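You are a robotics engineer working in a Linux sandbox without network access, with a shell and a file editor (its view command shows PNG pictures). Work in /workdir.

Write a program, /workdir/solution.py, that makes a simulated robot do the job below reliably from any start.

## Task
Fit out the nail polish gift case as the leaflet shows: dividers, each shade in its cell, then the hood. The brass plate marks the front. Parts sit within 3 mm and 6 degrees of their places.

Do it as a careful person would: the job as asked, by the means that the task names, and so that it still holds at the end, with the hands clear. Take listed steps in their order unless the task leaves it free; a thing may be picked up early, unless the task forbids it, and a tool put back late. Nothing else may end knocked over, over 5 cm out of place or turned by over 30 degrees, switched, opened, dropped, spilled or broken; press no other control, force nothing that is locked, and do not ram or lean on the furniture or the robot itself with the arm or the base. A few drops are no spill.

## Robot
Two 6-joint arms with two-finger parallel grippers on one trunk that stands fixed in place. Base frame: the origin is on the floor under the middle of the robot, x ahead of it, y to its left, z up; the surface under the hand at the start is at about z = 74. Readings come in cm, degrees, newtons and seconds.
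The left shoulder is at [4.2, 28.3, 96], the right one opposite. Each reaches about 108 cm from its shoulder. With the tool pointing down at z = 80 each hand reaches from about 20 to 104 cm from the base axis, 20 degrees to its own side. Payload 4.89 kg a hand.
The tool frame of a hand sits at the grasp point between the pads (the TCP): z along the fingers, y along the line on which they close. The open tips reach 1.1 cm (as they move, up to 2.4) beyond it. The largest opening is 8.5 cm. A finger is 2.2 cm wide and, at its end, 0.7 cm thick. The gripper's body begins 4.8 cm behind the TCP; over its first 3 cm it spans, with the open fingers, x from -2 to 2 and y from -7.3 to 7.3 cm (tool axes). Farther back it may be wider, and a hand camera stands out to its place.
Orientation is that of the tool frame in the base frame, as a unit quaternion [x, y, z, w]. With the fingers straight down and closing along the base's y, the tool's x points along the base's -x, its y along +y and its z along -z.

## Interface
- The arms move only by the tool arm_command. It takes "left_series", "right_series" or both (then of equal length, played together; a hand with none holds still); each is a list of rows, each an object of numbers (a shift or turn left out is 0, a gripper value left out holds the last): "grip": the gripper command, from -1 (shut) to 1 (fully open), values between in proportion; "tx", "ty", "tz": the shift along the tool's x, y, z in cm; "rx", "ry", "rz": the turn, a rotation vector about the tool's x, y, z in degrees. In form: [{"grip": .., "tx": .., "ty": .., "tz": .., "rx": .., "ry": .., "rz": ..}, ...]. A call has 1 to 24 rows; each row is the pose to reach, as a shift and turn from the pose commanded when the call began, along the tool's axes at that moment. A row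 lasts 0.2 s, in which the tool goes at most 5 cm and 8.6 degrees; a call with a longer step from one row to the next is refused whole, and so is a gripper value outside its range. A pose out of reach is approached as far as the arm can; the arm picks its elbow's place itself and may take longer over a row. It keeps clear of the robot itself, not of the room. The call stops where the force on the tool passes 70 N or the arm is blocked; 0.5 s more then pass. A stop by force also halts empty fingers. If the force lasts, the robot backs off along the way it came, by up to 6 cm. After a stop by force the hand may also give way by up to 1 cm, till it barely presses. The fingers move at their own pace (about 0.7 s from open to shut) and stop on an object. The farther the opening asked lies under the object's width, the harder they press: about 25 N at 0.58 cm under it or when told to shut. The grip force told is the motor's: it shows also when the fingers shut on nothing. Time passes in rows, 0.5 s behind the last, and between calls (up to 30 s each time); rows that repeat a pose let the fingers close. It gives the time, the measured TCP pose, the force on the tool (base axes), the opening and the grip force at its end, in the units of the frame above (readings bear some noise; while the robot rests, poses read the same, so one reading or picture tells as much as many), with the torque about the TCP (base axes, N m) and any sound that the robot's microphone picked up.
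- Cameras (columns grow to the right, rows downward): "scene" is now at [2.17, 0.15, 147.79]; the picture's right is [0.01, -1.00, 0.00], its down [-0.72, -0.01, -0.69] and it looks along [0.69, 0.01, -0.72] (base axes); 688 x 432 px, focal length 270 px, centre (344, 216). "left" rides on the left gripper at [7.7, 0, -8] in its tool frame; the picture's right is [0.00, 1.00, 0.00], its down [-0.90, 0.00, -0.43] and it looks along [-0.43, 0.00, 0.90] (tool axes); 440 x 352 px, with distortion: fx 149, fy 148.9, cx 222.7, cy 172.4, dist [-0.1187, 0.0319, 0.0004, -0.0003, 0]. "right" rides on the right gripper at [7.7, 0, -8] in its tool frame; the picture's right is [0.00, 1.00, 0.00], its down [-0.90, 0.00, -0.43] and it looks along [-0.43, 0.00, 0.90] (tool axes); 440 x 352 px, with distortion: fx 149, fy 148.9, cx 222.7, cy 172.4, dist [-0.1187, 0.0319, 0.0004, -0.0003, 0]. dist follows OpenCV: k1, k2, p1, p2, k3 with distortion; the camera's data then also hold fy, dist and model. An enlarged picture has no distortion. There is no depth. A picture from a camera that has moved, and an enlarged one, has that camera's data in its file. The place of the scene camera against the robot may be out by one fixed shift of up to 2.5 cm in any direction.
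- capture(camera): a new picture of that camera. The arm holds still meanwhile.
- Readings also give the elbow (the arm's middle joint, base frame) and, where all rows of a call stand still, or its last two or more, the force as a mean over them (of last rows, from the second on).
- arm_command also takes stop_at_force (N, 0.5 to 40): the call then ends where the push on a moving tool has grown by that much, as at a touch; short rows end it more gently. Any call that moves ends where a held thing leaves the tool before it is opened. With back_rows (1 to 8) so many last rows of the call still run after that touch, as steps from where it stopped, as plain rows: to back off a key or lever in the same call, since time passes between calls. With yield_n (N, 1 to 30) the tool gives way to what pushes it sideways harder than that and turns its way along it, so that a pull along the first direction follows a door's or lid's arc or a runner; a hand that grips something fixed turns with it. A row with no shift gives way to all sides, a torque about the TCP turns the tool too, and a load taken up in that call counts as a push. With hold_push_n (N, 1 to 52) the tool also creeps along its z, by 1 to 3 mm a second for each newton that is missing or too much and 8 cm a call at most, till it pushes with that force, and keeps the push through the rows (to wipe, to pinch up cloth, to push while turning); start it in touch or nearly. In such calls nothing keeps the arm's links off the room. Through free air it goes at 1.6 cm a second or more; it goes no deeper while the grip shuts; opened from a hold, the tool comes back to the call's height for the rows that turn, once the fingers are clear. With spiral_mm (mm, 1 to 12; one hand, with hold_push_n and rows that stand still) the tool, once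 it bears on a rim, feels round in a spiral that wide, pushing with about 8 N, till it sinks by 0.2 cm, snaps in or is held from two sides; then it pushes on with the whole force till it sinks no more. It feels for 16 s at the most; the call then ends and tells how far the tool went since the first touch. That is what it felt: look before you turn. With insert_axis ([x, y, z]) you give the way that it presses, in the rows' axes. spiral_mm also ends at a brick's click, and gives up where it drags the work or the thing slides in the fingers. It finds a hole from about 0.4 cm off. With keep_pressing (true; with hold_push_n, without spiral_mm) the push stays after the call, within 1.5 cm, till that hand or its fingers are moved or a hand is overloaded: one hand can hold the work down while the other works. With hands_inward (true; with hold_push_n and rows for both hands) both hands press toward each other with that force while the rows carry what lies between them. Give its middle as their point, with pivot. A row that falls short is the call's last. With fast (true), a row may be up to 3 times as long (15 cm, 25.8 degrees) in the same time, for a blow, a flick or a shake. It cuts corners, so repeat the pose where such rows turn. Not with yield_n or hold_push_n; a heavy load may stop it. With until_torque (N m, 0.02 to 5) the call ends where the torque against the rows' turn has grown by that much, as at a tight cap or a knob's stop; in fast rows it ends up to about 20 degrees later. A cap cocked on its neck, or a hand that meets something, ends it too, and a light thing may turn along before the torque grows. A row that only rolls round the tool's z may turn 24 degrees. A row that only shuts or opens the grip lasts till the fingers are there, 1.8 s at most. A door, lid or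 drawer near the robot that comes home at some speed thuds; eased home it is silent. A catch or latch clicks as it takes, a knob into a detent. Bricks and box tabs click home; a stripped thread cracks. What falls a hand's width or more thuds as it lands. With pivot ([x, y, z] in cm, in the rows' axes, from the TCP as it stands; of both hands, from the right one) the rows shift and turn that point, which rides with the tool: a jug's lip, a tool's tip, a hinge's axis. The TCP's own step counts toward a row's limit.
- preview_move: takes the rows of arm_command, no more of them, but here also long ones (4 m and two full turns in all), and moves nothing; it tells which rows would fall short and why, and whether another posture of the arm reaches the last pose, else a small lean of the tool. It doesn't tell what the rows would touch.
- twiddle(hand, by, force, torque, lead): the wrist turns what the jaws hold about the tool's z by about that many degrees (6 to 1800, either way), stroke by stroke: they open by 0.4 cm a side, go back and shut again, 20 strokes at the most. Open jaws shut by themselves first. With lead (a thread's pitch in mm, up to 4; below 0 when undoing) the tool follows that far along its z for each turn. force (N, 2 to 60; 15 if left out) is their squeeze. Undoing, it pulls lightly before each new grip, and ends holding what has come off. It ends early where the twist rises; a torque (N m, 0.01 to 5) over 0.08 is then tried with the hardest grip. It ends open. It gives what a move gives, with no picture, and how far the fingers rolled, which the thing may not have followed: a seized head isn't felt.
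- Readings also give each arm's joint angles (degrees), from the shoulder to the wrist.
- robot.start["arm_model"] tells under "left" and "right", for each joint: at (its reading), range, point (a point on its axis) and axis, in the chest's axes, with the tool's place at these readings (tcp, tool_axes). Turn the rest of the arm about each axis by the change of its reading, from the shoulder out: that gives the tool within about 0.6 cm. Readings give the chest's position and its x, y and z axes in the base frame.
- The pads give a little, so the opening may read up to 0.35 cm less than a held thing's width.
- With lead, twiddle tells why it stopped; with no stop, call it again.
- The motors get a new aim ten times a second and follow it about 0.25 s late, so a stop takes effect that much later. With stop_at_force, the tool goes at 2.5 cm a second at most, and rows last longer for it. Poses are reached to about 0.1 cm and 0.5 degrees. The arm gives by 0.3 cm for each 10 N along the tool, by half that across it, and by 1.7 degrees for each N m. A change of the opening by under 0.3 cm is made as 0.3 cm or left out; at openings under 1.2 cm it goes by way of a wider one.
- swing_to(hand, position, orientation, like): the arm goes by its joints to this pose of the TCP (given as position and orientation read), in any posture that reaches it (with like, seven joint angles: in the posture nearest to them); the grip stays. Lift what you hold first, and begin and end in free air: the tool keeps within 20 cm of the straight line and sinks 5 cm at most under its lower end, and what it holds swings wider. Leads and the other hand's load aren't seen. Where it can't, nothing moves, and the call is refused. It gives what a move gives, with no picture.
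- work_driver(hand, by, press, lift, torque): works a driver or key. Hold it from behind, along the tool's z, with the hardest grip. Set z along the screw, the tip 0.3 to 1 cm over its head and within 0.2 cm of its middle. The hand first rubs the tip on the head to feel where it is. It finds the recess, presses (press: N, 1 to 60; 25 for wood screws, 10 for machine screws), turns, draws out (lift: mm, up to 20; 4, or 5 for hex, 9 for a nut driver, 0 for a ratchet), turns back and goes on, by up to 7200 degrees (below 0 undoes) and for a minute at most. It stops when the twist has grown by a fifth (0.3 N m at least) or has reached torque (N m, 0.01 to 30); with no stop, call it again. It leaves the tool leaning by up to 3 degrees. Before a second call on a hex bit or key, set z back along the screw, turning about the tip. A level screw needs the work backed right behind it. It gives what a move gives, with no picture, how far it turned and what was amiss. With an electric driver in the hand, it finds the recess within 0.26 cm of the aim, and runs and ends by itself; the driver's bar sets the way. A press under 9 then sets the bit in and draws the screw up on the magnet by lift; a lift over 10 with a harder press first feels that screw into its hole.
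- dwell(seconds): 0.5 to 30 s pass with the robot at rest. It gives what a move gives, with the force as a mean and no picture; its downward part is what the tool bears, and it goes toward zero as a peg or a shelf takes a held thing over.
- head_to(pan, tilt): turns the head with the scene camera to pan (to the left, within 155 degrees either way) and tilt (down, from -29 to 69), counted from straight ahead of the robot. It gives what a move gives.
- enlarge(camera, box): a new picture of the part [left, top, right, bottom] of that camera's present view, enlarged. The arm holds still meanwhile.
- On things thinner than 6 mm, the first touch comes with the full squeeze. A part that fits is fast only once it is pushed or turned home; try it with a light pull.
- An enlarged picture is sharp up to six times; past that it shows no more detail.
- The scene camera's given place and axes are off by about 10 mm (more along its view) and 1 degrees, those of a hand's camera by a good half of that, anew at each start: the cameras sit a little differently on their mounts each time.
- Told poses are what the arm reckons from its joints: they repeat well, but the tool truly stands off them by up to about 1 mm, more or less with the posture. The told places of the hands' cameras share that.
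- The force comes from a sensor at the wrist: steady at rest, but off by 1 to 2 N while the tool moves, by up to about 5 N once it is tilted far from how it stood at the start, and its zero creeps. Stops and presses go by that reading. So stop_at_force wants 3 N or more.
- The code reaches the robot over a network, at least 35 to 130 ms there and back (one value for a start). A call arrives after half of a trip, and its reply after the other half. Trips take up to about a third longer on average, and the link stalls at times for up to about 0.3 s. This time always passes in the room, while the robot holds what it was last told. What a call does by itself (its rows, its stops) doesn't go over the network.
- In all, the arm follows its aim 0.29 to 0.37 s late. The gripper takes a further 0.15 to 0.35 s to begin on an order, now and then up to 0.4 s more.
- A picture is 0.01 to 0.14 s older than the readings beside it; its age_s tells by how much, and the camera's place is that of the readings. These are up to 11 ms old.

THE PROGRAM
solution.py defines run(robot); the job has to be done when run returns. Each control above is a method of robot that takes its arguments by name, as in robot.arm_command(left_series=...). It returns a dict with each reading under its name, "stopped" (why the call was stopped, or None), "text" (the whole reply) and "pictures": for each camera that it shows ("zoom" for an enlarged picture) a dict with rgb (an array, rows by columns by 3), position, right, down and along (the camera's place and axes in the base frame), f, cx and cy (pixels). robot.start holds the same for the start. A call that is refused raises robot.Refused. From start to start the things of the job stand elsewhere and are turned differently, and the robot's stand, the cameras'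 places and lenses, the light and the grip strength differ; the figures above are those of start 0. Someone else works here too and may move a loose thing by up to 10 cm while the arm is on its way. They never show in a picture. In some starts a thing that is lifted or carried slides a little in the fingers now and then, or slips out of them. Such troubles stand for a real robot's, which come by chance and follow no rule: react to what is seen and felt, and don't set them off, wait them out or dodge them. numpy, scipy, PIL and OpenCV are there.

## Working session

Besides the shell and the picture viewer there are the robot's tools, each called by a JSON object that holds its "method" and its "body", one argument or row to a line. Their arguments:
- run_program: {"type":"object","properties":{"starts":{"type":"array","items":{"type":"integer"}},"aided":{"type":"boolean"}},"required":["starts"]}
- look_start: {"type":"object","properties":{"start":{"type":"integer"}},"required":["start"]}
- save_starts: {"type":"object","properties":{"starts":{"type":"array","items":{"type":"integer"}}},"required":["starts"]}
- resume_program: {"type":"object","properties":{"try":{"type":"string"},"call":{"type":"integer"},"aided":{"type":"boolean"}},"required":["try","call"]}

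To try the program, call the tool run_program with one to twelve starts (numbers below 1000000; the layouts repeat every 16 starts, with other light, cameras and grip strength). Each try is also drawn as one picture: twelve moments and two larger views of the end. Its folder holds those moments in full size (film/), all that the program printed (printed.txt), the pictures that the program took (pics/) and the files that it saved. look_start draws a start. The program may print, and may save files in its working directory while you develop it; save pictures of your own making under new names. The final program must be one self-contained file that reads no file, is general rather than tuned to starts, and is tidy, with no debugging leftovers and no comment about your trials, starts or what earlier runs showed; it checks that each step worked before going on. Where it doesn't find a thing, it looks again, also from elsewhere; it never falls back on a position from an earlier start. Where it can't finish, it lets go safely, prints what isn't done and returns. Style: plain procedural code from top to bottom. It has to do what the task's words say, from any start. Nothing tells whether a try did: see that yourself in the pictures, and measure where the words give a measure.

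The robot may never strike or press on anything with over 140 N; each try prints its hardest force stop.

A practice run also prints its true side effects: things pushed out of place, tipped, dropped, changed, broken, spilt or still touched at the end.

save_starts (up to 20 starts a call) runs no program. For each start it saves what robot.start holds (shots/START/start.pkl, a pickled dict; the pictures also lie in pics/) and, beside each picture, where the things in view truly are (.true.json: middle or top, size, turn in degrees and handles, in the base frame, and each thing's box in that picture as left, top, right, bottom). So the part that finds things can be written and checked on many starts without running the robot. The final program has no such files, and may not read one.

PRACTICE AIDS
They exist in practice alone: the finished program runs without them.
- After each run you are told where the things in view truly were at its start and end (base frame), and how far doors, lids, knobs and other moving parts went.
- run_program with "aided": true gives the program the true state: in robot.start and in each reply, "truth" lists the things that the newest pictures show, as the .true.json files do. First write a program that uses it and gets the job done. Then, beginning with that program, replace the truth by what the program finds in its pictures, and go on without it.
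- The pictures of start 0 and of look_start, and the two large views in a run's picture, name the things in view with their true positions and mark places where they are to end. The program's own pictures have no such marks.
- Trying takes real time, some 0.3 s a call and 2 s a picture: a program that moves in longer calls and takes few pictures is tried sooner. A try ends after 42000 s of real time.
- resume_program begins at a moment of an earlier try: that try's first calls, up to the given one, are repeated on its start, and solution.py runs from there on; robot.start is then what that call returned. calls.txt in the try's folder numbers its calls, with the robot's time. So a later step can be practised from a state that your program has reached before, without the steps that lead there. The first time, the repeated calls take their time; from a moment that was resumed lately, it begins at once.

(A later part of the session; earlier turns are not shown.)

```bash
cd /workdir/dev && cat src/c_motion.py src/d_survey.py
```

```text
# ------------------------------------------------------------------ moving

SAFE_HEIGHT, SLIDE = 9.8, 1.8


def command(hand, rows, **options):
    return call("arm_command", **{hand + "_series": rows}, **options)["stopped"]


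def follow(hand, poses, **options):
    """Send a hand through these poses; gives the reason if it was stopped."""
    origin = tool(hand)
    for first in range(0, len(poses), 21):
        rows = []
        for T in poses[first:first + 21]:
            step = inverse(origin) @ T
            rows.append(dict(zip(("tx", "ty", "tz", "rx", "ry", "rz"), map(float, np.r_[step[:3, 3], rotvec(step[:3, :3])]))))
        stopped = command(hand, rows, **options)
        if stopped:
            return stopped
        origin = T
    return None


def unwound_yaw(hand, T):
    """The tool's yaw, counted so that turning from one such yaw to another stays in the wrist's range."""
    _, heading, roll, _ = arm_shape(hand, T)
    return heading + roll + wrap(yaw_of(T) - heading - roll)


def between(hand, A, B, shares):
    yaw_a, yaw_b = unwound_yaw(hand, A), unwound_yaw(hand, B)
    lean = turn(-yaw_a * UP) @ A[:3, :3]
    change = rotvec(lean.T @ turn(-yaw_b * UP) @ B[:3, :3])
    return [pose(A[:3, 3] + s * (B[:3, 3] - A[:3, 3]), turn((yaw_a + s * (yaw_b - yaw_a)) * UP) @ lean @ turn(s * change))
            for s in shares]


def paced(hand, path, stride):
    """Rows along a path of poses that start and end gently and keep within a row's limits."""
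    effort = [max(distance_between(A, B) / stride,
                  (abs(unwound_yaw(hand, B) - unwound_yaw(hand, A)) if angle_between(A, B) > 90 else angle_between(A, B)) / 7.5,
                  1e-3) for A, B in zip(path, path[1:])]
    total = np.r_[0, np.cumsum(effort)]
    count = int(total[-1] + 2.5) if total[-1] > 0.5 else 1
    speed = np.minimum(np.minimum(np.arange(1, count + 1), np.arange(count, 0, -1)) / 2.5, 1)
    rows = []
    for mark in np.cumsum(speed) / speed.sum() * total[-1]:
        i = min(np.searchsorted(total, mark, side="right") - 1, len(effort) - 1)
        rows += between(hand, path[i], path[i + 1], [(mark - total[i]) / effort[i]])
    return rows


def move(hand, *path, stride=3.5):
    """Go straight through these poses, in free air."""
    stopped = follow(hand, paced(hand, [tool(hand), *path], stride))
    if stopped:
        raise Setback(f"the {hand} hand was stopped: {stopped}")


def feel(hand, T, force, stride):
    """Go slowly to T; tells whether a touch, or the loss of the load, stopped the hand on its way."""
    start = tool(hand)
    count = int(max(distance_between(start, T) / stride, angle_between(start, T) / 4)) + 1
    return bool(follow(hand, between(hand, start, T, np.arange(1, count + 1) / count) + [T], stop_at_force=force))


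def lower(hand, T, stride=0.5):
    """Go down to T where nothing should be in the way, and draw back if something is."""
    start = tool(hand)
    if feel(hand, T, 6, stride):
        move(hand, start, stride=1.5)
        raise Setback("the hand met something on its way down")


def settle(hand, T, foot, play):
    """Repeat small moves until the load's foot, given in the tool frame, lies as it would with the tool at T."""
    goal = T @ foot
    for _ in range(10):
        now = tool(hand)
        off = inverse(goal) @ now @ foot
        if angle_between(now, T) > 0.5 or abs(yaw_of(off)) > play[2]:
            follow(hand, [nudged(T, goal, [0, 0, 0, 0, 0, 2.0]), T, T])
        elif np.any(np.abs(off[:2, 3]) > play[:2]):
            there = pose(goal[:3, 3] - (now @ foot)[:3, 3]) @ now
            follow(hand, [nudged(there, goal, [0.25, 0.25, 0.1, 0, 0, 0]), there, there])
        else:
            return


def set_opening(hand, width):
    if abs(opening(hand) - width) > 0.25:
        command(hand, [{"grip": float(np.clip(2 * width / OPEN_WIDTH - 1, -1, 1))}])


def headroom(hand, T):
    """How far the hand at pose T, with its load, is above the height at which it clears all parts."""
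    lowest = apply(T, hand_skin(opening(hand))[0])[:, 2].min()
    load = held_by(hand)
    if load:
        lowest = min(lowest, corners(load, T @ inverse(load.grip))[:, 2].min() - SLIDE)
    hood = None if job.hood.hand else pose_of(job.hood)
    return lowest - SAFE_HEIGHT - (job.table if hood is None else max(job.table, hood[2, 3]))


def aloft(hand, T):
    """The nearest pose to T that is above all parts, within reach and clear of the leaflet."""
    T = raised(T, max(0.0, -headroom(hand, T)))
    leaflet = obstacles(skip=[thing for thing in job.things.values() if thing is not job.leaflet])
    for _ in range(40):
        span, heading, _, _ = arm_shape(hand, T)
        if span < LONGEST_SPAN + 0.1 and clearance(hand, T, opening(hand), leaflet) > 0:
            break
        T = pose(turn(heading * UP) @ [-0.7, 0, 0]) @ T
    return T


def travel(hand, T):
    """Carry the hand over everything to the pose above T; the other hand makes way first."""
    if not job.parked[other(hand)]:
        park(other(hand))
    job.parked[hand] = False
    cross(hand, T)


def cross(hand, T):
    here = tool(hand)
    clear = raised(here, np.clip(-headroom(hand, here), 0, 3))
    start, end = aloft(hand, clear), aloft(hand, T)
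    turning = abs(unwound_yaw(hand, end) - unwound_yaw(hand, start))
    count = int(max(distance_between(start, end) / 5, turning / 15, angle_between(start, end) / 15)) + 1
    move(hand, clear, start, *[aloft(hand, P) for P in between(hand, start, end, np.arange(1, count + 1) / count)])


def park(hand):
    """Take the hand out to its own side, clear of the work and of the head camera's view."""
    side = -1 if hand == "right" else 1
    cross(hand, pose((42, 54 * side, job.table + 26), pointing_down(40 * side)))
    job.parked[hand] = True


def viewpoints(hand, target, distances):
    """Reachable poses above the parts from which the hand's camera sees the target clear of the fingers."""
    leaflet = [(job.leaflet.T @ LEAFLET_LEAN, SOLIDS["leaflet"])]
    poses = []
    for yaw in range(-180, 180, 20):
        for tilt in (-25, 0, 20, 40):
            R = pointing_down(yaw, tilt)
            for along, aside in ((22, 0), (5, 0), (15, 22), (15, -22)):
                ray = R @ unit(np.array([-np.tan(np.radians(along)), np.tan(np.radians(aside)), 1]))
                for distance in distances:
                    T = pose(target - distance * ray - R @ CAMERA_PLACE[:3, 3], R)
                    if (ray[2] < -0.55 and reachable(hand, T) and headroom(hand, T) > 0
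                            and clearance(hand, T, opening(hand), leaflet) > 0.5):
                        poses.append(T)
    return poses


# ------------------------------------------------------------------ looking over the table

TABLE_MIDDLE, TABLE_REACH = np.array([79.0, -6.0]), np.array([40, 66])
ANY_POSE = np.array([2, 2, 1, 1.5, 1.5, 20])

# The share of its outline that has to lie on edges in a picture for a thing to count as seen.
ENOUGH = {"case": 0.55, "divider": 0.5, "bottle": 0.44, "hood": 0.38}


def open_spots(thing, centre, reach, step):
    """The spots round a place on which a thing could rest: not taken by another, nor seen to be empty."""
    xs, ys = (np.arange(-r, r + step / 2, step) for r in np.broadcast_to(reach, 2))
    spots = grid(centre[0] + xs, centre[1] + ys, [job.table])
    if thing.kind == "divider":
        on_rack = True if job.rack.T is None else gap(spots + 0.3 * UP, job.rack.T, SOLIDS["rack"]) < 0
        spots[:, 2] += RACK_FLOOR * on_rack
    seated = [part for part in job.things.values() if part.seat is not None]
    for T, solids in obstacles(skip=[thing, *seated] + [job.rack] * (thing is not job.case)):
        spots = spots[gap(spots + 0.5 * UP, T, solids) > (1.5 if thing.kind == "divider" else 0.5)]
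    for T in thing.not_at:
        spots = spots[np.linalg.norm(spots[:, :2] - T[:2, 3], axis=1) > 2]
    return spots


def search(views, thing, centre=TABLE_MIDDLE, reach=TABLE_REACH, least=0.3):
    """Likely poses of a thing round a place, one for each way it may rest, the likeliest first."""
    found = []
    for stance in [thing.kind] + ["fallen " + thing.kind] * thing.astray:
        if stance in STANCES:
            spots = open_spots(thing, centre, reach, STANCES[stance][0])
            found.append(best_fit(best_spot(view, thing, stance, spots) for view in views))
    return [T for score, T in sorted(found, key=lambda fit: -fit[0]) if score > least]


def head_views():
    for hand in HANDS:
        if not job.parked[hand]:
            park(hand)
    return [close_view("scene", grid([42, 114], [y - 30, y + 30], [job.table, job.table + 8]), 0) for y in (-40, -8, 24)]


def hover_over(hand, place):
    """Bring the hand high over a place, its camera on the robot's side."""
    R = pointing_down(bearing(place - job.shoulder[hand]))
    travel(hand, pose(place + R @ [6, 0, -24], R))


def lookouts():
    """Sets of pictures of the table: first from the head, then from the hands, here and there over it."""
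    yield head_views()
    for hand, side in (("right", -1), ("left", 1)):
        for x, y in ((62, 38), (84, 32), (86, 8), (62, 10)):
            hover_over(hand, np.array([x, side * y, job.table]))
            yield [wide_view(hand)]


def alike(thing, T):
    """Of the poses in which a standing thing looks as it does at T, the nearest to its last one."""
    if thing.T is None or fallen(T):
        return T
    period = 180 if thing.kind == "divider" else 90
    return T @ upright(0, 0, 0, period * round(wrap(yaw_of(thing.T) - yaw_of(T)) / period))


def locate(thing):
    """Look for a thing all over the table."""
    for views in lookouts():
        for T in search(views, thing):
            thing.T = alike(thing, T)
            return
    thing.not_at = []
    raise Setback(f"the {thing.name} is not in sight")


def find_leaflet():
    view = close_view("scene", grid([96, 122], [-36, 32], [job.table, job.table + 28]), 0)
    score, T = best_spot(view, job.leaflet, "leaflet", grid(np.arange(85, 120), np.arange(-35, 25), [job.table]))
    if score < 0.3:
        raise Setback("the leaflet is not in sight")
    job.leaflet.T = refine(view, job.leaflet, T, 1.5, [2, 2, 1.5, 1, 1, 10])[1]


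def survey(views):
    """Find the parts in the head camera's pictures, and the rack that holds the dividers."""
    for thing in job.parts:
        thing.T = None
    for thing in sorted(job.parts, key=lambda part: part.paint in ("white", "rose", "cream")):
        thing.T = next(iter(search(views, thing)), None)
    racked = [thing.T for thing in job.parts if thing.kind == "divider" and thing.T is not None]
    if racked:
        job.rack.T = upright(*np.mean([T[:2, 3] for T in racked], axis=0), job.table, yaw_of(racked[0]))


def align_rack(divider):
    """Correct the rack's place by a divider that has been measured in one of its slots."""
    if job.rack.T is not None:
        T = min((divider.T @ upright(0, y, -RACK_FLOOR) for y in RACK_SLOTS), key=lambda T: distance_between(T, job.rack.T))
        if distance_between(T, job.rack.T) < 1.2 and abs(wrap(yaw_of(T) - yaw_of(job.rack.T), 180)) < 7:
            job.rack.T = T


def look_round():
    """Note which of the standing loose parts have shifted."""
    views = head_views()
    for part in job.parts:
        if part.seat is None and part.T is not None and not part.astray:
            for T in search(views, part, part.T[:2, 3], 12, 0.5):
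                if distance_between(T, part.T) > 0.8:
                    part.T = alike(part, T)


def rests_there(thing, T, flat):
    """Whether a fallen divider could lie at T: not sunk in the rack's board and, unless flat, borne by the rack."""
    if thing.kind != "divider" or job.rack.T is None:
        return True
    points = apply(T, grid(np.linspace(-5.5, 5.5, 9), [0], np.linspace(0, 3, 7)))
    return gap(points, job.rack.T, SOLIDS["rack"][:1]).min() > -0.15 - 0.1 * (not flat) and (
        flat or gap(points, job.rack.T, SOLIDS["rack"]).min() < 0.3)


def fit_fallen(view, thing, T):
    """Fit the outline of a thing that lies about at T, in each way that it may rest; flat is the likeliest."""
    rest, middle = STANCES["fallen " + thing.kind][2][:3, :3], middle_of(thing)
    pixel = project(view, apply(T, middle))[0]
    # A divider's thin sides may lie in shadow, and then only its upper face shows.
    shapes = [thing] + [SimpleNamespace(name=thing.name, kind="face", paint=thing.paint)] * (thing.kind == "divider")
    fits = []
    for shape, (height, roll) in product(shapes, RESTS[thing.kind]):
        flat = height == RESTS[thing.kind][0][0]
        frame = upright(*on_plane(view, [pixel], job.table + height)[0], bearing(T[:3, :3] @ rest[0]))
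        start = frame @ pose(R=turn([roll, 0, 0]) @ rest) @ pose(-middle)
        share, seen = refine(view, shape, start, 1.0, STANDING if flat else LEANING, frame)
        fits.append((share - 0.06 * (not flat) - 0.35 * (not rests_there(thing, seen, flat)), seen))
    return best_fit(fits)


def fit_anew(view, thing, T, spread):
    """Fit a thing's outline where a search has shown it roughly."""
    if fallen(T):
        return fit_fallen(view, thing, T)
    if thing.kind in ("bottle", "hood"):
        return refine_any_yaw(view, thing, T, 0.7, spread)
    return refine(view, thing, T, 0.5 if thing.kind == "divider" else 1.0, spread)


def by_its_slots(view, thing, T):
    """A fallen divider's pose, turned so that its slots are at its top if it is pink, at its foot if cream."""
    def colours(xs, zs):
        points = apply(T, grid(xs, [0.2 * np.sign(T[2, 1])], zs))
        return sample(view.rgb, project(view, points)[0]), ~hidden(view, points, thing)

    def contrast(zs):
        rgb, visible = colours(np.add.outer([-GROOVE, GROOVE], [-0.2, -0.1, 0, 0.1, 0.2]).ravel(), zs)
        plain = np.median(colours([-3, -1, 1, 3], zs)[0], axis=0)
        return np.sum(np.linalg.norm(rgb - plain, axis=1) * visible)

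    slots_on_top = contrast([2, 2.3, 2.6]) > contrast([0.4, 0.7, 1])
    return T if slots_on_top == (thing.paint == "rose") else T @ pose((0, 0, 3), turn([0, 180, 0]))


def sight(hand, thing, spread=STANDING):
    """Measure a loose thing with a hand's camera, looking round if it has moved; gives the picture or None."""
    guesses = [thing.T]
    for attempt in range(2):
        if attempt:
            thing.astray = True
            guesses = search([wide_view(hand)], thing, thing.T[:2, 3], 15, 0.2)
        for guess in guesses:
            view = close_view(hand, corners(thing, guess), 2.0 + 2.0 * thing.astray)
            share, T = fit_fallen(view, thing, guess) if fallen(guess) else refine(view, thing, guess, 0.5, spread)
            if share < ENOUGH[thing.kind] + 0.3 * thing.astray + 0.2:
                near = search([view], thing, corners(thing, guess).mean(0), 2.4 + 2.0 * thing.astray, 0.15) or [guess]
                share, T = best_fit([(share, T)] + [fit_anew(view, thing, rough, spread) for rough in near])
            if thing.kind == "divider" and not fallen(T):
                # Its long edges fit anywhere along it, so its ends are sought from several places.
                share, T = best_fit(refine(view, thing, T @ upright(x, 0, 0), 0.5, spread) for x in (0, -0.8, 0.8, -1.6, 1.6))
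            if share > ENOUGH[thing.kind] - 0.12 * fallen(T):
                thing.T = by_its_slots(view, thing, T) if thing.kind == "divider" and fallen(T) else alike(thing, T)
                thing.astray = fallen(T)
                return view
    return None


# ------------------------------------------------------------------ the cameras and the case's front

def facing(camera_place, wall):
    """The sine of the angle at which a camera sees a wall of the case."""
    return -unit(apply(inverse(wall), camera_place) - [0, -6.46, 1.1])[..., 1]


def walls():
    return [job.case.T @ upright(0, 0, 0, 90 * quarter) for quarter in range(4)]


def varied_viewpoints(hand):
    """Poses that show the case from each side that can be reached, and at several leans."""
    poses = viewpoints(hand, job.case.T[:3, 3] + 2 * UP, (22, 27))
    if not poses:
        raise Setback(f"the {hand} hand cannot get a view of the case")
    cameras = np.array([T @ CAMERA_PLACE for T in poses])
    chosen = {int(np.minimum(facing(cameras[:, :3, 3], wall), 0.62).argmax()) for wall in walls()}
    while len(chosen) < min(7, len(poses)):
        apart = [min(angle_between(camera, cameras[i]) + 2 * distance_between(camera, cameras[i]) for i in chosen)
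                 for camera in cameras]
        chosen.add(int(np.argmax(apart)))
    return sorted((poses[i] for i in chosen), key=lambda T: unwound_yaw(hand, T))


def adjust_mount(camera, sightings, mount_spread, case_spread):
    """Correct a camera's place, and the case's, so that all sightings agree; gives the support of each."""
    case, first = job.case, upright(*job.case.T[:2, 3], job.table, yaw_of(job.case.T))
    marks = [edge_marks(view, case, T, 0.1) for view, T in sightings]
    if not all(marks):
        raise Setback("the case's outline is too faint")
    x = np.zeros(12)
    for tolerance in (1.0, 0.3, 0.1, 0.03, 0.02):
        if tolerance == 0.02:
            marks = [edge_marks(view, case, case.T, 0.1) or old for (view, _), old in zip(sightings, marks)]

        def errors(x):
            T, mount = first @ pose(x[:3], turn(x[3:6])), pose(x[6:9], turn(x[9:]))
            return np.concatenate([misfit(m, T, mount) for m in marks])

        x = solve(errors, x, np.r_[case_spread, mount_spread], tolerance, 6e4 * len(marks))
        case.T, job.mount[camera] = first @ pose(x[:3], turn(x[3:6])), pose(x[6:9], turn(x[9:]))
    return [support(m, case.T) for m in marks]


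def study_case(hand):
    """Look at the case from all round to learn how the hand's camera sits; gives the pictures."""
    hover_over(hand, job.case.T[:3, 3])
    if not sight(hand, job.case, ANY_POSE):
        job.case.not_at.append(job.case.T)
        raise Setback("the case is not where it seemed to be")
    sightings = []
    for T in varied_viewpoints(hand):
        travel(hand, T)
        view = sight(hand, job.case, ANY_POSE)
        if view:
            sightings.append((view, job.case.T))
            job.case.T = upright(*job.case.T[:2, 3], job.table, yaw_of(job.case.T))
    if len(sightings) < 3:
        raise Setback("the case was seen from too few sides")
    shares = adjust_mount(hand, sightings, [0.6] * 6, [3, 3, 0.3, 0.1, 0.1, 10])
    if np.sort(shares)[1] < 0.45 or min(shares) < 0.1:
        job.mount[hand] = np.eye(4)
        raise Setback("the views of the case do not agree")
    job.heights[hand] = job.case.T[2, 3]
    job.table = np.mean(list(job.heights.values()))
    return [view for view, _ in sightings]


def align_head_camera(views):
    """Correct the head camera's place so that it shows the case where the hands saw it."""
    share, T, view = best_fit([(0.0, None, None)] + [
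        (*refine(view, job.case, alike(job.case, T), 1.0, ANY_POSE), view)
        for view in views for T in search([view], job.case, job.case.T[:2, 3], 6)])
    if share < ENOUGH["case"] - 0.2:
        raise Setback("the head camera does not show the case where the hands saw it")
    adjust_mount("scene", [(view, T)], [1.3, 1.3, 1.8, 1, 1, 1], [1e-3] * 6)


def turn_to_front(views):
    """Turn the case's frame so that its front is the wall with the brass plate."""
    def yellowness(view, wall, xs):
        points = apply(wall, grid(xs, [-6.5], [0.85, 1.1, 1.35]))
        pixels = project(view, points)[0]
        red, green, blue = sample(view.rgb, pixels)[in_picture(view, pixels) & ~hidden(view, points, job.case)].T
        return np.median((green - blue) / np.maximum(red - blue, 0.03)) if len(red) > 11 else np.nan

    evidence = []
    for wall in walls():
        seen = [yellowness(view, wall, np.linspace(-1.9, 1.9, 10)) - yellowness(view, wall, [-5, -4.4, -3.8, -3.2, 3.2, 3.8, 4.4, 5])
                for view in views if facing(eye(view)[:3, 3], wall) > 0.3]
        evidence.append(np.nanmedian(seen) if np.isfinite(seen).any() else 0.15)
    second, best = np.sort(evidence)[-2:]
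    if best < 0.15 or best - second < 0.06:
        raise Setback("the brass plate is not in sight")
    job.case.T = walls()[int(np.argmax(evidence))]


def get_bearings():
    """Find the case and its front, learn how the cameras sit, and find the parts."""
    for thing in job.parts + [job.rack]:
        thing.T = None
    for hand in HANDS:
        park(hand)
    find_leaflet()
    locate(job.case)
    close_ups = study_case("right") + study_case("left")
    views = head_views()
    align_head_camera(views)
    find_leaflet()
    survey(views)
    turn_to_front(close_ups + views)
```

```bash
cd /workdir/dev && cat src/e_plan.py
```

```text
# ------------------------------------------------------------------ choosing a grip

# For each kind of part:
#   width, wide, ajar: the opening when it is held, before it is taken, and to let it go
#   xs, z, yaws, tilt: where the pads may sit on it, how the tool may be turned, and its best lean
#   turns: the turns that leave it the same
#   lift, hover, rim: heights above its seat: clear of its neighbours, for lining up, and where it enters
#   play: how far it may be off when it enters (x, y, yaw); slack: how far it may have slid in the fingers
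HOLDS = {
    "divider": SimpleNamespace(width=0.4, wide=2.0, ajar=1.3, xs=(0, -0.3, 0.3, -3.7, 3.7), z=2.3, yaws=(0, 180), tilt=10,
                               turns=(0, 180), lift=4.4, hover=4.4, rim=2.6, play=np.array([0.08, 0.04, 0.35]), slack=1.0),
    "bottle": SimpleNamespace(width=1.5, wide=3.2, ajar=2.3, xs=(0,), z=6.0, yaws=range(0, 360, 15), tilt=0,
                              turns=(0, 90, 180, 270), lift=7.0, hover=5.3, rim=2.6, play=np.array([0.11, 0.11, 1.2]), slack=2.25),
    "hood": SimpleNamespace(width=2.2, wide=3.9, ajar=3.2, xs=(0,), z=8.25, yaws=range(0, 360, 15), tilt=0,
                            turns=(0, 90, 180, 270), lift=7.0, hover=2.6, rim=1.0, play=np.array([0.08, 0.08, 0.4]), slack=0.3),
}
PAD, PASSING_WIDTH = 1.1, 3.6


def grips(thing):
    """Ways to hold a standing thing: the tool's pose in its frame, and how awkward each is."""
    hold = HOLDS[thing.kind]
    for tilt in (0, 10, -12, 22, -24, 34, 45):
        z = hold.z + PAD * (np.cos(np.radians(tilt)) + abs(np.sin(np.radians(tilt))) - 1)
        for yaw in hold.yaws:
            for x in hold.xs:
                yield (backed(pose((x, 0, z), pointing_down(yaw, tilt)), fingertip(hold.width) - PAD),
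                       abs(tilt - hold.tilt) / (12 if tilt > hold.tilt else 6) + abs(x))


def side_grips(thing, source):
    """Ways to take a fallen thing from above: the tool's pose, how awkward it is, and the width between the pads."""
    along = source[:3, 0 if thing.kind == "divider" else 2]
    shape = apply(source, PIECES[thing.kind][0][0])
    width = np.ptp(shape @ unit(np.cross(along, UP)))
    # A divider is taken with the camera on the side of its longer part, where the fingers do not hide it.
    ways = [(4.3, 0), (2.7, 0), (0, 0)] if thing.kind == "divider" else [(0, tilt) for tilt in (0, 20, -20, 35, -35)]
    for (shift, tilt), side in product(ways, (1, -1)):
        pads = apply(source, middle_of(thing)) + side * shift * along
        floor = max(job.table, pads[2] - np.ptp(shape[:, 2]) / 2)
        reach = (pads[2] - floor - 0.2 - PAD * abs(np.sin(np.radians(tilt)))) / np.cos(np.radians(tilt))
        take = backed(pose(pads, pointing_down(bearing(side * along), tilt)), fingertip(width) - reach)
        yield take, abs(tilt) / 15 + abs(shift - ways[0][0]) / 3, width


def sideways(grip):
    """Whether a grip is from the side, so that the thing cannot be stood up with it."""
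    return grip[2, 2] > -0.65


def strain(hand, thing, T):
    """How near its limits the arm is when it lifts or lowers a thing at tool pose T; None beyond them."""
    poses = T, raised(T, HOLDS[thing.kind].lift)
    if not all(reachable(hand, P) for P in poses):
        return None
    return max(0.0, arm_shape(hand, poses[1])[0] - 77.5) / 3


def roomy(hand, T, widths, others):
    """Whether the hand has room at this pose, and just above it, with these openings."""
    return all(clearance(hand, P, width, others) > 0 for P in (T, raised(T, 1.5)) for width in widths)


def handiness(hand, thing, take):
    """The cost of taking a thing with this hand at this pose; None if it is out of reach."""
    effort = strain(hand, thing, take)
    if effort is None:
        return None
    failures = sum(plan.hand == hand and angle_between(plan.take, take) < 25 for plan in thing.failed)
    return effort + angle_between(tool(hand), take) / 120 + 0.6 * job.parked[hand] + failures


def takeable(thing, options):
    """Those of the plans that leave the hand room to take the thing, the best first."""
    others = obstacles(skip=[thing])
    for plan in sorted(options, key=lambda option: option.cost):
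        if (roomy(plan.hand, plan.take, (plan.wide, plan.width), others)
                and clearance(plan.hand, backed(plan.take, 3), plan.wide, others) > 0):
            yield plan


def choose_grip(thing, source, goal):
    """The best hand and grip for taking a standing thing from one pose to another; None if there is none."""
    hold = HOLDS[thing.kind]
    options = []
    for hand in HANDS:
        for grip, awkward in grips(thing):
            take = source @ grip
            start = handiness(hand, thing, take)
            for quarter in () if start is None else hold.turns:
                put = goal @ upright(0, 0, 0, quarter) @ grip
                end = strain(hand, thing, put)
                if end is not None:
                    cost = awkward + start + end + abs(unwound_yaw(hand, put) - unwound_yaw(hand, take)) / 200
                    options.append(SimpleNamespace(cost=cost, hand=hand, grip=grip, take=take, put=put,
                                                   width=hold.width, wide=hold.wide, push=None))
    others = obstacles(skip=[thing])
    return next((plan for plan in takeable(thing, options) if roomy(plan.hand, plan.put, (hold.ajar, hold.width), others)), None)


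def meeting(giver, thing, grip, wide):
    """Where a thing that is held from the side can pass to the other hand: its pose there and the new grip."""
    taker, hold = other(giver), HOLDS[thing.kind]
    level = [(new, cost) for new, cost in grips(thing) if new[2, 2] < -0.999 and (
        thing.kind == "divider" or abs(new[:3, 1] @ grip[:3, 1]) > 0.99)]
    for new, _ in sorted(level, key=lambda option: option[1]):
        # Both hands point down and toward each other, each from its own side.
        down, ahead = unit(grip[:3, 2] + new[:3, 2]), unit(grip[:3, 2] - new[:3, 2])
        for yaw in (0, 25, -25, 50, -50):
            R = turn((yaw + (90 if giver == "right" else -90)) * UP) @ np.array([ahead, np.cross(ahead, down), -down])
            T = pose(np.array([58, 0, job.table + 22]) - R @ middle_of(thing), R)
            giving = [(T @ grip, hand_solids(wide))]
            if (all(reachable(hand, backed(T @ g, back)) for hand, g in ((giver, grip), (taker, new)) for back in (0, 8))
                    and all(clearance(taker, backed(T @ new, back), PASSING_WIDTH, giving) > 0.1 for back in (0, 2, 4))):
                return T, new
    return None


def choose_side_grip(thing, source):
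    """The best hand and grip for lifting a fallen thing and passing it on; None if there is none."""
    options = []
    for hand in HANDS:
        for take, awkward, width in side_grips(thing, source):
            start = handiness(hand, thing, take)
            if start is not None:
                options.append(SimpleNamespace(cost=awkward + start, hand=hand, grip=inverse(source) @ take, take=take,
                                               width=width, wide=width + 1.4, push=None))
    return next((plan for plan in takeable(thing, options) if meeting(plan.hand, thing, plan.grip, plan.wide)), None)


def choose_push(thing):
    """How shut fingers can push a fallen divider along its length till it can be gripped; None if they cannot."""
    others, options = obstacles(skip=[thing]), []
    for way in (1, -1):
        ahead = unit(way * thing.T[:3, 0] * [1, 1, 0])
        shift = next((shift for shift in (1, 2, 3, 4) if choose_side_grip(thing, pose(shift * ahead) @ thing.T)), None)
        for z, height in [] if shift is None else product(np.linspace(0.3, 2.7, 13), (0.2, 0.8, 1.5)):
            end = apply(thing.T, [-way * 5.5, 0, z])
            tip = np.r_[(end - (PAD + 0.7) * ahead)[:2], job.table + height]
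            take, push = backed(pose(tip, pointing_down(bearing(-ahead))), fingertip(0)), (shift + 1.1) * ahead
            for hand in HANDS if end[2] + 0.1 > tip[2] else ():
                start = handiness(hand, thing, take)
                if start is not None and all(clearance(hand, pose(share * push) @ take, 0, others) > 0 for share in (1, 0.5)):
                    room = clearance(hand, pose(push + 0.3 * UP) @ take, 0, others)
                    cost = start + shift / 2 + 2 * height + abs(z - 1.5) - 10 * room
                    options.append(SimpleNamespace(cost=cost, hand=hand, take=take, width=0, wide=0, push=push))
    return next(takeable(thing, options), None)


def choose_turn(thing, goal):
    """The goal, turned in the way that suits the hand which holds the thing; None if it cannot get there."""
    hand, hold, others = thing.hand, HOLDS[thing.kind], obstacles()
    options = []
    for quarter in hold.turns:
        turned = goal @ upright(0, 0, 0, quarter)
        put = turned @ thing.grip
        end = strain(hand, thing, put)
        if end is not None and roomy(hand, put, (hold.ajar, hold.width), others):
            options.append((end + abs(unwound_yaw(hand, put) - unwound_yaw(hand, tool(hand))) / 200, turned))
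    return min(options, key=lambda option: option[0])[1] if options else None


def free_spots(thing):
    """Bare places on the table where a thing could stand, the handiest first."""
    spots = grid(np.arange(50, 90, 3), np.arange(-56, 42, 3), [job.table])
    room = np.min([gap(spots + UP, T, solids) for T, solids in obstacles(skip=[thing])], axis=0)
    size = np.linalg.norm(SOLIDS[thing.kind][0, 3:5])
    spots = spots[(room > size + 3.5) & (gap(spots + UP, job.case.T, SOLIDS["case"]) > size + 6)]
    for T in job.blocked:
        spots = spots[np.linalg.norm(spots - T[:3, 3], axis=1) > 6]
    return [upright(*spot) for spot in spots[np.argsort(np.linalg.norm(spots[:, :2] - [64, -4], axis=1))]]


def plan_pick(thing):
    """A hand and grip that take the thing to its seat, or else to a place from which the next grip can; or None."""
    goal = job.case.T @ thing.home
    if fallen(thing.T):
        plan = choose_side_grip(thing, thing.T) or thing.kind == "divider" and choose_push(thing)
    else:
        plan = choose_grip(thing, thing.T, goal)
        for spot in [] if plan else free_spots(thing)[:8]:
            plan = plan or choose_grip(thing, spot, goal) and choose_grip(thing, thing.T, spot)
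    return plan or None
```

```bash
cd /workdir/dev && cat src/f_job.py; cat src/z_dev.py; cat x_drop.py; cat build.sh; cat summ.sh
```

```text
# ------------------------------------------------------------------ taking a part

LOOK_BACK, LAST_LOOK = 6.0, 3.2
CASE_ON_TABLE = np.array([2, 2, 0.06, 0.1, 0.1, 20])


def holding(thing):
    return opening(thing.hand) > 0.2


def approach(thing):
    """Bring a hand over the thing and measure it from there; gives the plan for taking it."""
    plan = thing.plan = plan_pick(thing)
    for _ in range(4):
        if plan:
            hand = plan.hand
            set_opening(hand, plan.wide)
            travel(hand, backed(plan.take, LOOK_BACK))
        else:
            hand = "left" if thing.T[1, 3] > 0 else "right"
            hover_over(hand, thing.T[:3, 3])
        if not sight(hand, thing):
            thing.not_at.append(thing.T)
            thing.T = None
            raise Setback("it is not where it was")
        plan = thing.plan = plan_pick(thing)
        if not plan:
            raise Setback("no hand can take it from where it is")
        look = aloft(hand, backed(plan.take, LOOK_BACK))
        if plan.hand == hand and distance_between(tool(hand), look) < 2.5 and angle_between(tool(hand), look) < 20:
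            set_opening(hand, plan.wide)
            return plan
    raise Setback("no grip suits it")


def case_in_place(hand):
    """Measure the case from where the hand is; gives the picture, or None if the case has moved."""
    before = job.case.T
    view = sight(hand, job.case, CASE_ON_TABLE)
    if not view:
        locate(job.case)
    return view if distance_between(job.case.T, before) < 1 and angle_between(job.case.T, before) < 5 else None


def close_on(hand, thing, width, wide, leeway=0.3):
    """Shut the fingers on the thing that stands between them, which centres it; gives the grip."""
    grip = inverse(pose_of(thing)) @ tool(hand)
    command(hand, [{"grip": -1.0}])
    if not -0.2 - 0.06 * width < opening(hand) - width < leeway:
        set_opening(hand, wide)
        raise Setback("the fingers did not shut on it")
    pads = apply(grip, [0, 0, fingertip(opening(hand)) - PAD])
    if thing.kind == "divider" and not sideways(grip):
        return upright(0, -pads[1], 0) @ nudged(grip, pose(pads), [0, 0, 0, 0, 0, -wrap(yaw_of(grip), 180)])
    return pose((middle_of(thing) - pads) @ grip[:3, 1] * grip[:3, 1]) @ grip


def push_clear(thing, plan):
    lower(plan.hand, plan.take, 0.3)
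    blocked = feel(plan.hand, pose(plan.push) @ plan.take, 4, 0.3)
    pushed = tool(plan.hand)[:3, 3] - plan.take[:3, 3]
    thing.T = pose(pushed - min(0.7, np.linalg.norm(pushed)) * unit(plan.push)) @ thing.T
    move(plan.hand, pose(-0.5 * unit(plan.push)) @ tool(plan.hand))
    if blocked:
        raise Setback("it cannot be pushed clear")


def pick(thing):
    """Lift a part; one that has fallen where the fingers have no room is only pushed clear."""
    plan = approach(thing)
    hand = plan.hand
    if thing is job.hood and distance_between(plan.put @ inverse(plan.grip), job.case.T @ thing.home) < 1:
        # The hood's glass will veil the case, so the case is measured now, from where the hand will be.
        travel(hand, raised(plan.put, HOLDS["hood"].hover))
        if not case_in_place(hand):
            raise Setback("the case has moved")
        travel(hand, backed(plan.take, LOOK_BACK))
    lower(hand, backed(plan.take, LAST_LOOK))
    before = thing.T
    if not sight(hand, thing) or distance_between(thing.T, before) > 0.6 or angle_between(thing.T, before) > 20:
        raise Setback("it has moved")
    if thing.kind == "divider" and not thing.failed:
        align_rack(thing)
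    if plan.push is not None:
        push_clear(thing, plan)
        return
    take = plan.take if fallen(before) else thing.T @ plan.grip
    move(hand, backed(take, LAST_LOOK - 0.3))
    if not fallen(before):
        lower(hand, take, 0.4)
    elif feel(hand, backed(take, -0.7), 4, 0.2):
        # The tips are on the table, and they reach further out as they shut.
        move(hand, raised(tool(hand), 0.2))
    thing.hand, thing.grip = hand, close_on(hand, thing, plan.width, plan.wide)
    move(hand, raised(tool(hand), 1.0), raised(tool(hand), HOLDS[thing.kind].lift), stride=1.5)


def hand_over(thing):
    """Pass a thing that is held from the side to the other hand, which takes it by its top."""
    giver, taker, hold = thing.hand, other(thing.hand), HOLDS[thing.kind]
    wide = opening(giver) + 1.4
    place = meeting(giver, thing, thing.grip, wide)
    if not place:
        raise Setback("the hands cannot meet to pass it on")
    T, grip = place
    travel(giver, T @ thing.grip)
    set_opening(taker, PASSING_WIDTH)
    job.parked[taker] = False
    cross(taker, backed(T @ grip, 8))
    if not holding(thing):
        raise Setback("it has slipped out of the fingers")
    lower(taker, pose_of(thing) @ grip, 0.4)
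    try:
        thing.hand, thing.grip = taker, close_on(taker, thing, hold.width, PASSING_WIDTH, 1.0)
        set_opening(giver, wide)
    finally:
        move(other(thing.hand), backed(tool(other(thing.hand)), 8), stride=1.5)


# ------------------------------------------------------------------ placing a part

# Shifts, in units of the play, with which a part that meets the rim of its seat is tried again.
PECKS = ((0, 0), (0, 1), (0, -1), (1, 0), (-1, 0), (0, 0), (1, 1), (-1, -1), (1, -1), (-1, 1))


def let_go(thing):
    hand, hold, thing.T = thing.hand, HOLDS[thing.kind], pose_of(thing)
    set_opening(hand, opening(hand) + hold.ajar - hold.width)
    thing.hand = None
    cross(hand, tool(hand))


def set_down(thing):
    """Stand the held thing on a bare place of the table, or else put it back where it was taken."""
    hand = thing.hand
    goals = [] if sideways(thing.grip) else (choose_turn(thing, spot) for spot in free_spots(thing))
    goal = next((goal for goal in goals if goal is not None), thing.T)
    job.blocked.append(goal)
    travel(hand, goal @ thing.grip)
    lower(hand, raised(goal @ thing.grip, HOLDS[thing.kind].lift))
    if not feel(hand, raised(goal @ thing.grip, -1.5), 5, 0.25) or not holding(thing):
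        raise Setback("it did not come down on the table")
    if (pose_of(thing) - goal)[2, 3] > HOLDS[thing.kind].slack + 0.8:
        raise Setback("something is in the way where it was to stand")
    job.blocked.pop()
    let_go(thing)
    thing.T = goal


def shades_show(view):
    """Whether the bottles' caps show their shades where they should; this works through the hood."""
    bottles = [part for part in job.parts if part.kind == "bottle" and part.paint != "white"]
    colours = sample(view.rgb, project(view, np.array([apply(pose_of(part), 7.46 * UP) for part in bottles]))[0])
    hues = cv2.cvtColor(colours[None], cv2.COLOR_RGB2HSV)[0, :, 0]
    return np.sum(np.abs(wrap(hues - [PAINTS[part.paint][0] for part in bottles])) < 22) >= 5


def measure_divider(thing, view):
    """Learn how a held divider lies across the fingers; how far it reaches out is known from taking it."""
    T = view.tool @ inverse(thing.grip)
    share, seen = refine(view, thing, T, 0.25, [0.1, 0.03, 1e-3, 1e-3, 1e-3, 0.15], T)
    off = inverse(T) @ seen
    if share > ENOUGH["divider"] and abs(off[1, 3]) < 0.12:
        thing.grip = inverse(upright(0, off[1, 3], 0, yaw_of(off))) @ thing.grip


def measure_hood(view):
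    """Learn how far the hood has turned about its round knob in the fingers."""
    T = view.tool @ inverse(job.hood.grip)
    share, seen = best_fit(refine(view, job.hood, T @ upright(0, 0, 0, yaw), 0.4, [0.04, 0.04, 0.1, 0.2, 0.2, 4], T)
                           for yaw in (0, -5, 5))
    if share > 0.45:
        job.hood.grip = upright(0, 0, 0, -yaw_of(inverse(T) @ seen)) @ job.hood.grip


def check_below(thing):
    """Make sure that the thing is still in the fingers, and the case still under it."""
    if not holding(thing):
        raise Setback("it has slipped out of the fingers")
    if thing is job.hood:
        view = close_view(thing.hand, corners(job.case), 4.0)
        if not shades_show(view):
            set_down(thing)
            raise Setback("the case has moved")
        measure_hood(view)
        return
    view = case_in_place(thing.hand)
    if not view:
        raise Setback("the case has moved")
    if thing.kind == "divider":
        measure_divider(thing, view)


def press_home(thing, seat):
    """Line the thing up over its seat and lower it by touch; tells whether it has come to rest in it."""
    hand, hold = thing.hand, HOLDS[thing.kind]
    aim = job.case.T @ seat @ upright(*(hold.play[:2] * PECKS[thing.misses % len(PECKS)]), hold.hover)
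    settle(hand, aim @ thing.grip, inverse(thing.grip), 0.45 * hold.play)
    touched = (feel(hand, raised(tool(hand), hold.rim - 0.4 - hold.hover), 5, 0.1)
               or feel(hand, raised(tool(hand), -hold.rim - 0.4), 6, 0.2))
    short = (inverse(job.case.T @ seat) @ pose_of(thing))[2, 3]
    if touched and holding(thing) and -0.4 < short < hold.slack:
        return True
    move(hand, raised(tool(hand), hold.hover - short), stride=1.0)
    return False


def seen_in_seat(hand, thing):
    """Look whether the thing has stayed in its seat now that the fingers are off it."""
    T = pose_of(thing)
    share, seen = refine(close_view(hand, corners(thing), 2.0), KNOB if thing is job.hood else thing, T, 0.5)
    return share > 0.2 and distance_between(seen, T) < 0.45


def insert(thing):
    """Put the held part into its seat; if this grip cannot bring it there, set it down to be taken anew."""
    hand, hold = thing.hand, HOLDS[thing.kind]
    goal = choose_turn(thing, job.case.T @ thing.home)
    if goal is None:
        set_down(thing)
        return
    seat = inverse(job.case.T) @ goal
    travel(hand, goal @ thing.grip)
    check_below(thing)
    for height in sorted({hold.lift, hold.hover}, reverse=True):
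        lower(hand, raised(job.case.T @ seat @ thing.grip, height))
    for _ in range(5):
        check_below(thing)
        if press_home(thing, seat):
            let_go(thing)
            thing.seat = seat
            if not seen_in_seat(hand, thing):
                thing.seat = None
                raise Setback("it does not show in its seat")
            return
        thing.misses += 1
    set_down(thing)
    raise Setback("it does not go into its seat")


# ------------------------------------------------------------------ the job

def leaflet_steps():
    """The leaflet's steps, each with the parts that go in during it."""
    return [
        [add_thing(side + " pink divider", "divider", "rose", upright(0, y, CASE_FLOOR))
         for side, y in (("back", GROOVE), ("front", -GROOVE))],
        [add_thing(side + " cream divider", "divider", "cream", upright(x, 0, CASE_FLOOR, 90))
         for side, x in (("left", -GROOVE), ("right", GROOVE))],
        [add_thing(SHADES[row][column] + " polish", "bottle", SHADES[row][column], upright(CELL * (column - 1), CELL * (1 - row), CASE_FLOOR))
         for row in range(3) for column in (2, 1, 0)],
        [add_thing("hood", "hood", "brass", upright(0, 0, CASE_LEDGE))],
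    ]


def prepare(robot):
    start = robot.start
    job.robot, job.reading, job.things, job.skins = robot, dict(start), {}, {}
    job.table, job.heights, job.blocked = 74.0, {}, []
    job.shoulder = {hand: np.add(start["chest position"], start["arm_model"][hand]["point"][0]) for hand in HANDS}
    job.parked = dict.fromkeys(HANDS, False)
    job.mount = {camera: np.eye(4) for camera in (*HANDS, "scene")}
    job.lens = {hand: lens(start["pictures"][hand], hand) for hand in HANDS}
    job.case = add_thing("case", "case", "wood")
    job.leaflet = add_thing("leaflet", "leaflet", "paper")
    job.rack = add_thing("rack", "rack", None)
    job.steps = leaflet_steps()
    job.parts = [part for step in job.steps for part in step]
    job.hood = job.things["hood"]
    call("head_to", pan=-4, tilt=44)
    job.lens["scene"] = lens(call("capture", camera="scene")["pictures"]["scene"], "scene")


def attempt(what, step, *arguments):
    """Try a step once; tells whether it worked, and notes a part that has left the fingers."""
    try:
        step(*arguments)
        return True
    except Setback as setback:
        print(f"{what}: {setback}")
    for part in job.parts:
        if part.hand and not holding(part):
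            part.hand, part.astray = None, True
    return False


def persist(what, tries, step, *arguments):
    return any(attempt(what, step, *arguments) for _ in range(tries))


def advance(thing):
    """Take a part one stage nearer to its seat."""
    if thing.hand and sideways(thing.grip):
        hand_over(thing)
        set_down(thing)
    elif thing.hand:
        insert(thing)
    elif thing.T is None:
        locate(thing)
    else:
        pick(thing)


def fit_part(thing):
    """Work on a part until it is in its seat or has given trouble several times, and leave the hands free."""
    setbacks = 0
    for _ in range(16):
        if thing.seat is not None or setbacks == 4:
            break
        if not attempt(thing.name, advance, thing):
            setbacks += 1
            thing.failed += [thing.plan] if thing.plan else []
            thing.plan = None
            if setbacks == 2 and not thing.hand:
                attempt("looking round", look_round)
    for _ in range(4):
        if thing.hand:
            attempt(thing.name, set_down, thing)


def do_step(parts):
    """Fit the parts of one step; one that gives trouble is tried again after the others. Tells whether all are in."""
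    for part in parts * 3:
        fit_part(part)
        if part.hand:
            return False
    return all(part.seat is not None for part in parts)


def run(robot):
    prepare(robot)
    if persist("looking over the table", 4, get_bearings):
        for parts in job.steps:
            if not do_step(parts):
                break
    for hand in HANDS:
        if not job.parked[hand]:
            persist("drawing back", 3, park, hand)
    left = [part.name for part in job.parts if part.seat is None]
    print("Not done: " + ", ".join(left) if left else "The gift case is fitted out.")


# ---- DEV TAIL
import pickle, time, traceback
np.set_printoptions(suppress=True, precision=2, linewidth=170)
_D = SimpleNamespace(n=0, log=open('dev.txt', 'w'), truth={}, calls=0, stop=None)
def _say(*a):
    print(f"[{_D.calls} t{job.reading['time_s']:.0f}]", *a, file=_D.log, flush=True)
def _p(T):
    return 'None' if T is None else f"{T[:3,3]} yaw {yaw_of(T):.2f} tilt {np.degrees(np.arccos(min(1,abs(T[2,2])))):.2f}"
class _R:
    def __init__(s, r): s.r = r; s.start = r.start; s.Refused = r.Refused
    def __getattr__(s, k):
        def f(**kw):
            o = getattr(s.r, k)(**kw); _D.calls += 1
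            if o.get('stopped'): _say('   STOP', k, o['stopped'][:100], [o.get(h + '_wrist_force') for h in HANDS if h + '_series' in kw])
            for l in o.get('text', '').split('\n'):
                if any(w in l for w in ('sound', 'heard', 'thud', 'click', 'spiral', 'short')) and 'truth' not in l: _say('   TEXT', l[:150])
            if o.get('truth') and k in ('enlarge', 'capture'):
                _D.now = list(o['truth']); job.reading.update(o)
                held = [x for x in job.things.values() if x.hand]; ts = list(o['truth'])
                for x in held:
                    mine = [t for t in ts if x.kind in t['name'] and (x.kind != 'bottle' or x.paint in t['name'])]
                    mid = np.array([0, 0, {'divider': 1.5, 'bottle': 3.73, 'hood': 4.4}[x.kind]]); P = pose_of(x)
                    if mine:
                        t = min(mine, key=lambda t: np.linalg.norm(apply(P, mid) - t['centre'])); ts.remove(t)
                        _D.held = t['centre'] - apply(P, mid)
                        _say('   TRUE held', t['name'], 'true-est', _D.held, 'dyaw', round(wrap(t['yaw'] - yaw_of(P), 90), 1), 'tilt', t['tilt'])
                for t in ts:
                    c = np.array(t['centre']); prev = _D.truth.setdefault(t['name'], [])
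                    if prev and min(np.linalg.norm(c - q) for q in prev) > 0.15: _say('   TRUE moved', t['name'], c, t['yaw'], t['tilt'], 'from', prev[-1])
                    if not prev or min(np.linalg.norm(c - q) for q in prev) > 0.15: prev.append(c)
            return o
        return f
def _rel(o, thing):
    t = [t for t in getattr(_D, 'now', []) if t['name'] == 'gift case']
    if t and thing.hand and hasattr(_D, 'held'):
        e = _D.held - (np.array(t[0]['centre']) - apply(job.case.T, [0, 0, 1.6]))
        _say('  REL', thing.kind, thing.hand, 'tool-frame', *np.round(turn(-yaw_of(tool(thing.hand)) * UP) @ e, 3), 'tilt', round(np.degrees(np.arcsin(tool(thing.hand)[2, 0]))))
def _overlay(view, thing, T):
    im = np.clip(view.rgb[:, :, ::-1] * 150, 0, 255).astype(np.uint8).copy()
    m = edge_marks(view, thing, T, 0.08)
    for p in project(view, apply(T, outline(view, thing, T)[0]))[0]: cv2.circle(im, tuple(np.round(p * 16).astype(int)), 12, (255, 255, 0), -1, cv2.LINE_AA, 4)
    for p in (m.pixels if m else []): cv2.circle(im, tuple(np.round(p * 16).astype(int)), 12, (0, 0, 255), -1, cv2.LINE_AA, 4)
    return im
def _wrap(name, after=None, before=None):
    f = globals()[name]
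    def g(*a, **k):
        if before: before(*a, **k)
        o = f(*a, **k)
        if after: after(o, *a, **k)
        return o
    globals()[name] = g
def _state(tag):
    d = {k: v for k, v in vars(job).items() if k not in ('robot', 'skins', 'reading')}
    d['reading'] = {k: v for k, v in job.reading.items() if k != 'pictures'}
    d['truth'] = getattr(_D, 'now', None)
    pickle.dump(d, open(f'state_{_D.calls:04d}_{tag}.pkl', 'wb'))
def _mv(view, picture, camera):
    view.n = _D.calls
    pickle.dump((picture, camera), open(f'view_{_D.calls:04d}.pkl', 'wb')); _state('v')
def _ref(o, view, thing, T, window, *a, **k):
    if (window != 0.7 or o[0] > 0.5) and not fallen(T): _say('     refine', getattr(thing, 'name', thing.kind), f'v{view.n} w{window} share {o[0]:.2f}', _p(o[1]), 'shift', (o[1] - T)[:3, 3], round(wrap(yaw_of(o[1]) - yaw_of(T)), 2))
    _D.view = view
def _shot(view, thing, tag=''):
    cv2.imwrite(f'o_{view.n:04d}_{thing.kind}{tag}.jpg', _overlay(view, thing, pose_of(thing)))
_wrap('make_view', _mv); _wrap('refine', _ref)
_wrap('best_spot', lambda o, view, thing, stance, *a: (view.camera != 'scene' or o[0] > 0.15) and _say('     scan', stance, thing.paint, f'v{view.n} {o[0]:.2f}', _p(o[1])))
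_wrap('sight', lambda o, hand, thing, *a: (_say('  sight', hand, thing.name, bool(o), _p(thing.T)), o and _shot(o, thing)))
_wrap('measure_divider', lambda o, thing, view: (_say('  grip foot in tool', inverse(thing.grip)[:3, 3], 'w', view.width), _shot(view, thing, '_held')))
_wrap('adjust_mount', lambda o, cam, *a: _say('MOUNT', cam, job.mount[cam][:3, 3], rotvec(job.mount[cam][:3, :3]), np.array(o), 'case', _p(job.case.T)))
_wrap('align_rack', lambda o, *a: _say('  rack', _p(job.rack.T)))
_wrap('look_round', lambda o, *a: _say('ROUND', '; '.join(f"{t.name} {t.T[:2,3].round(1)}" for t in job.parts if t.T is not None and t.seat is None)))
_wrap('survey', lambda o, *a: _say('SURVEY', '; '.join(f"{t.name} {None if t.T is None else t.T[:2,3].round(1)}" for t in job.parts + [job.rack])))
_wrap('turn_to_front', lambda o, *a: _say('FRONT', _p(job.case.T)))
_wrap('plan_pick', lambda o, thing, *a: o and _say('  plan', thing.name, o.hand, _p(o.take), 'cost', round(o.cost, 2), 'w', round(o.width, 2), 'push', o.push))
_wrap('feel', lambda o, hand, T, *a: o and _say('  touch', round(distance_between(T, tool(hand)), 2), job.reading[hand + '_wrist_force'], _p(tool(hand))))
_wrap('settle', lambda o, hand, T, foot, play: _say('  settled', (inverse(T @ foot) @ tool(hand) @ foot)[:3, 3], round(yaw_of(inverse(T @ foot) @ tool(hand) @ foot), 2)))
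_wrap('fit_fallen', lambda o, view, thing, T: _say('     fallen', f'v{view.n} {o[0]:.2f}', apply(o[1], middle_of(thing)), o[1][2, :3]))
_wrap('hand_over', lambda o, thing: _say('PASSED', thing.name, _p(pose_of(thing)), [job.reading[h + '_wrist_force'] for h in HANDS]))
_wrap('close_on', lambda o, hand, thing, *a: _say('  closed', opening(hand), job.reading[hand + '_gripper_force'], job.reading[hand + '_wrist_force']))
_wrap('check_below', _rel)
_wrap('shades_show', lambda o, view: _say('  shades', o))
_wrap('press_home', lambda o, thing, seat: _say('HOME' if o else 'MISS', thing.name, (inverse(job.case.T @ seat) @ pose_of(thing))[:3, 3]))
_wrap('seen_in_seat', lambda o, hand, thing: (_say('SEAT', thing.name, o), _shot(_D.view, thing, '_seat')))
_wrap('set_down', lambda o, thing: _say('DOWN', thing.name, _p(thing.T)))
_wrap('advance', None, lambda thing, *a: (_state('part'), _say('BEGIN', thing.name, thing.hand)))
_print = print
def print(*a, **k):
    _print(*a, **k)
    if 'file' not in k: _say('PRINT', *a)
_run = run
def run(robot):
    try: _run(_R(robot))
    except Exception: print(traceback.format_exc()[-700:])

# ---- DEV INJECTION: drop parts on purpose
_rng = None
_done = set()
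_pick0 = pick
def pick(thing):
    global _rng
    _pick0(thing)
    if _rng is None: _rng = np.random.default_rng(int(abs(job.case.T[0, 3]) * 1000))
    if not thing.hand or thing.name in _done or sideways(thing.grip) or not _WANT(thing): return
    _done.add(thing.name); h = thing.hand; P = pose_of(thing)
    if thing.kind == 'divider':
        x = [_rng.uniform(-1, 1), _rng.choice([-1, 1]) * _rng.uniform(0.3, 1.2), 0, _rng.uniform(-12, 12), 0, _rng.uniform(-6, 6)]
    elif thing.kind == 'bottle':
        a = _rng.uniform(0, 6.28); x = [0, 0, -3, 32 * np.cos(a), 32 * np.sin(a), 0]
    else:
        x = _HOOD
    _say('INJECT', thing.name, np.array(x))
    try: move(h, nudged(tool(h), P, x), stride=1.5)
    except Setback: pass
    command(h, [{'grip': 0.0}]); call('dwell', seconds=1.0); move(h, raised(tool(h), 4)); command(h, [{'grip': -1.0}])
_WANT = lambda t: t.kind == 'divider' or t.paint in ('yellow', 'red', 'white')
_steps0 = leaflet_steps
def leaflet_steps():
    s = _steps0(); return s
_do0 = do_step
def do_step(parts):
    if parts[0].kind == 'bottle': _do0([p for p in parts if _WANT(p)]); return False
    return _do0(parts)
#!/bin/bash
cd /workdir/dev
if [ "$1" = final ]; then cat src/[a-y]_*.py > ../solution.py; else cat src/[a-z]_*.py $1 > ../solution.py; fi
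python3 -m pyflakes ../solution.py 2>/dev/null; python3 -c "import ast;ast.parse(open('/workdir/solution.py').read())"; wc -l ../solution.py
#!/bin/bash
for d in /workdir/runs/$1_start*; do echo "== $(basename $d) $(tail -1 $d/dev.txt | cut -c1-60)"; grep -E "PRINT|MISS|DOWN|STOP.*(force|block)|TRUE moved" $d/dev.txt | grep -v "fitted out" | grep -vE "STOP.*(touch|grown|as was asked)" | grep -v "TRUE moved" | cut -c1-170 | head -${2:-20}; done
```

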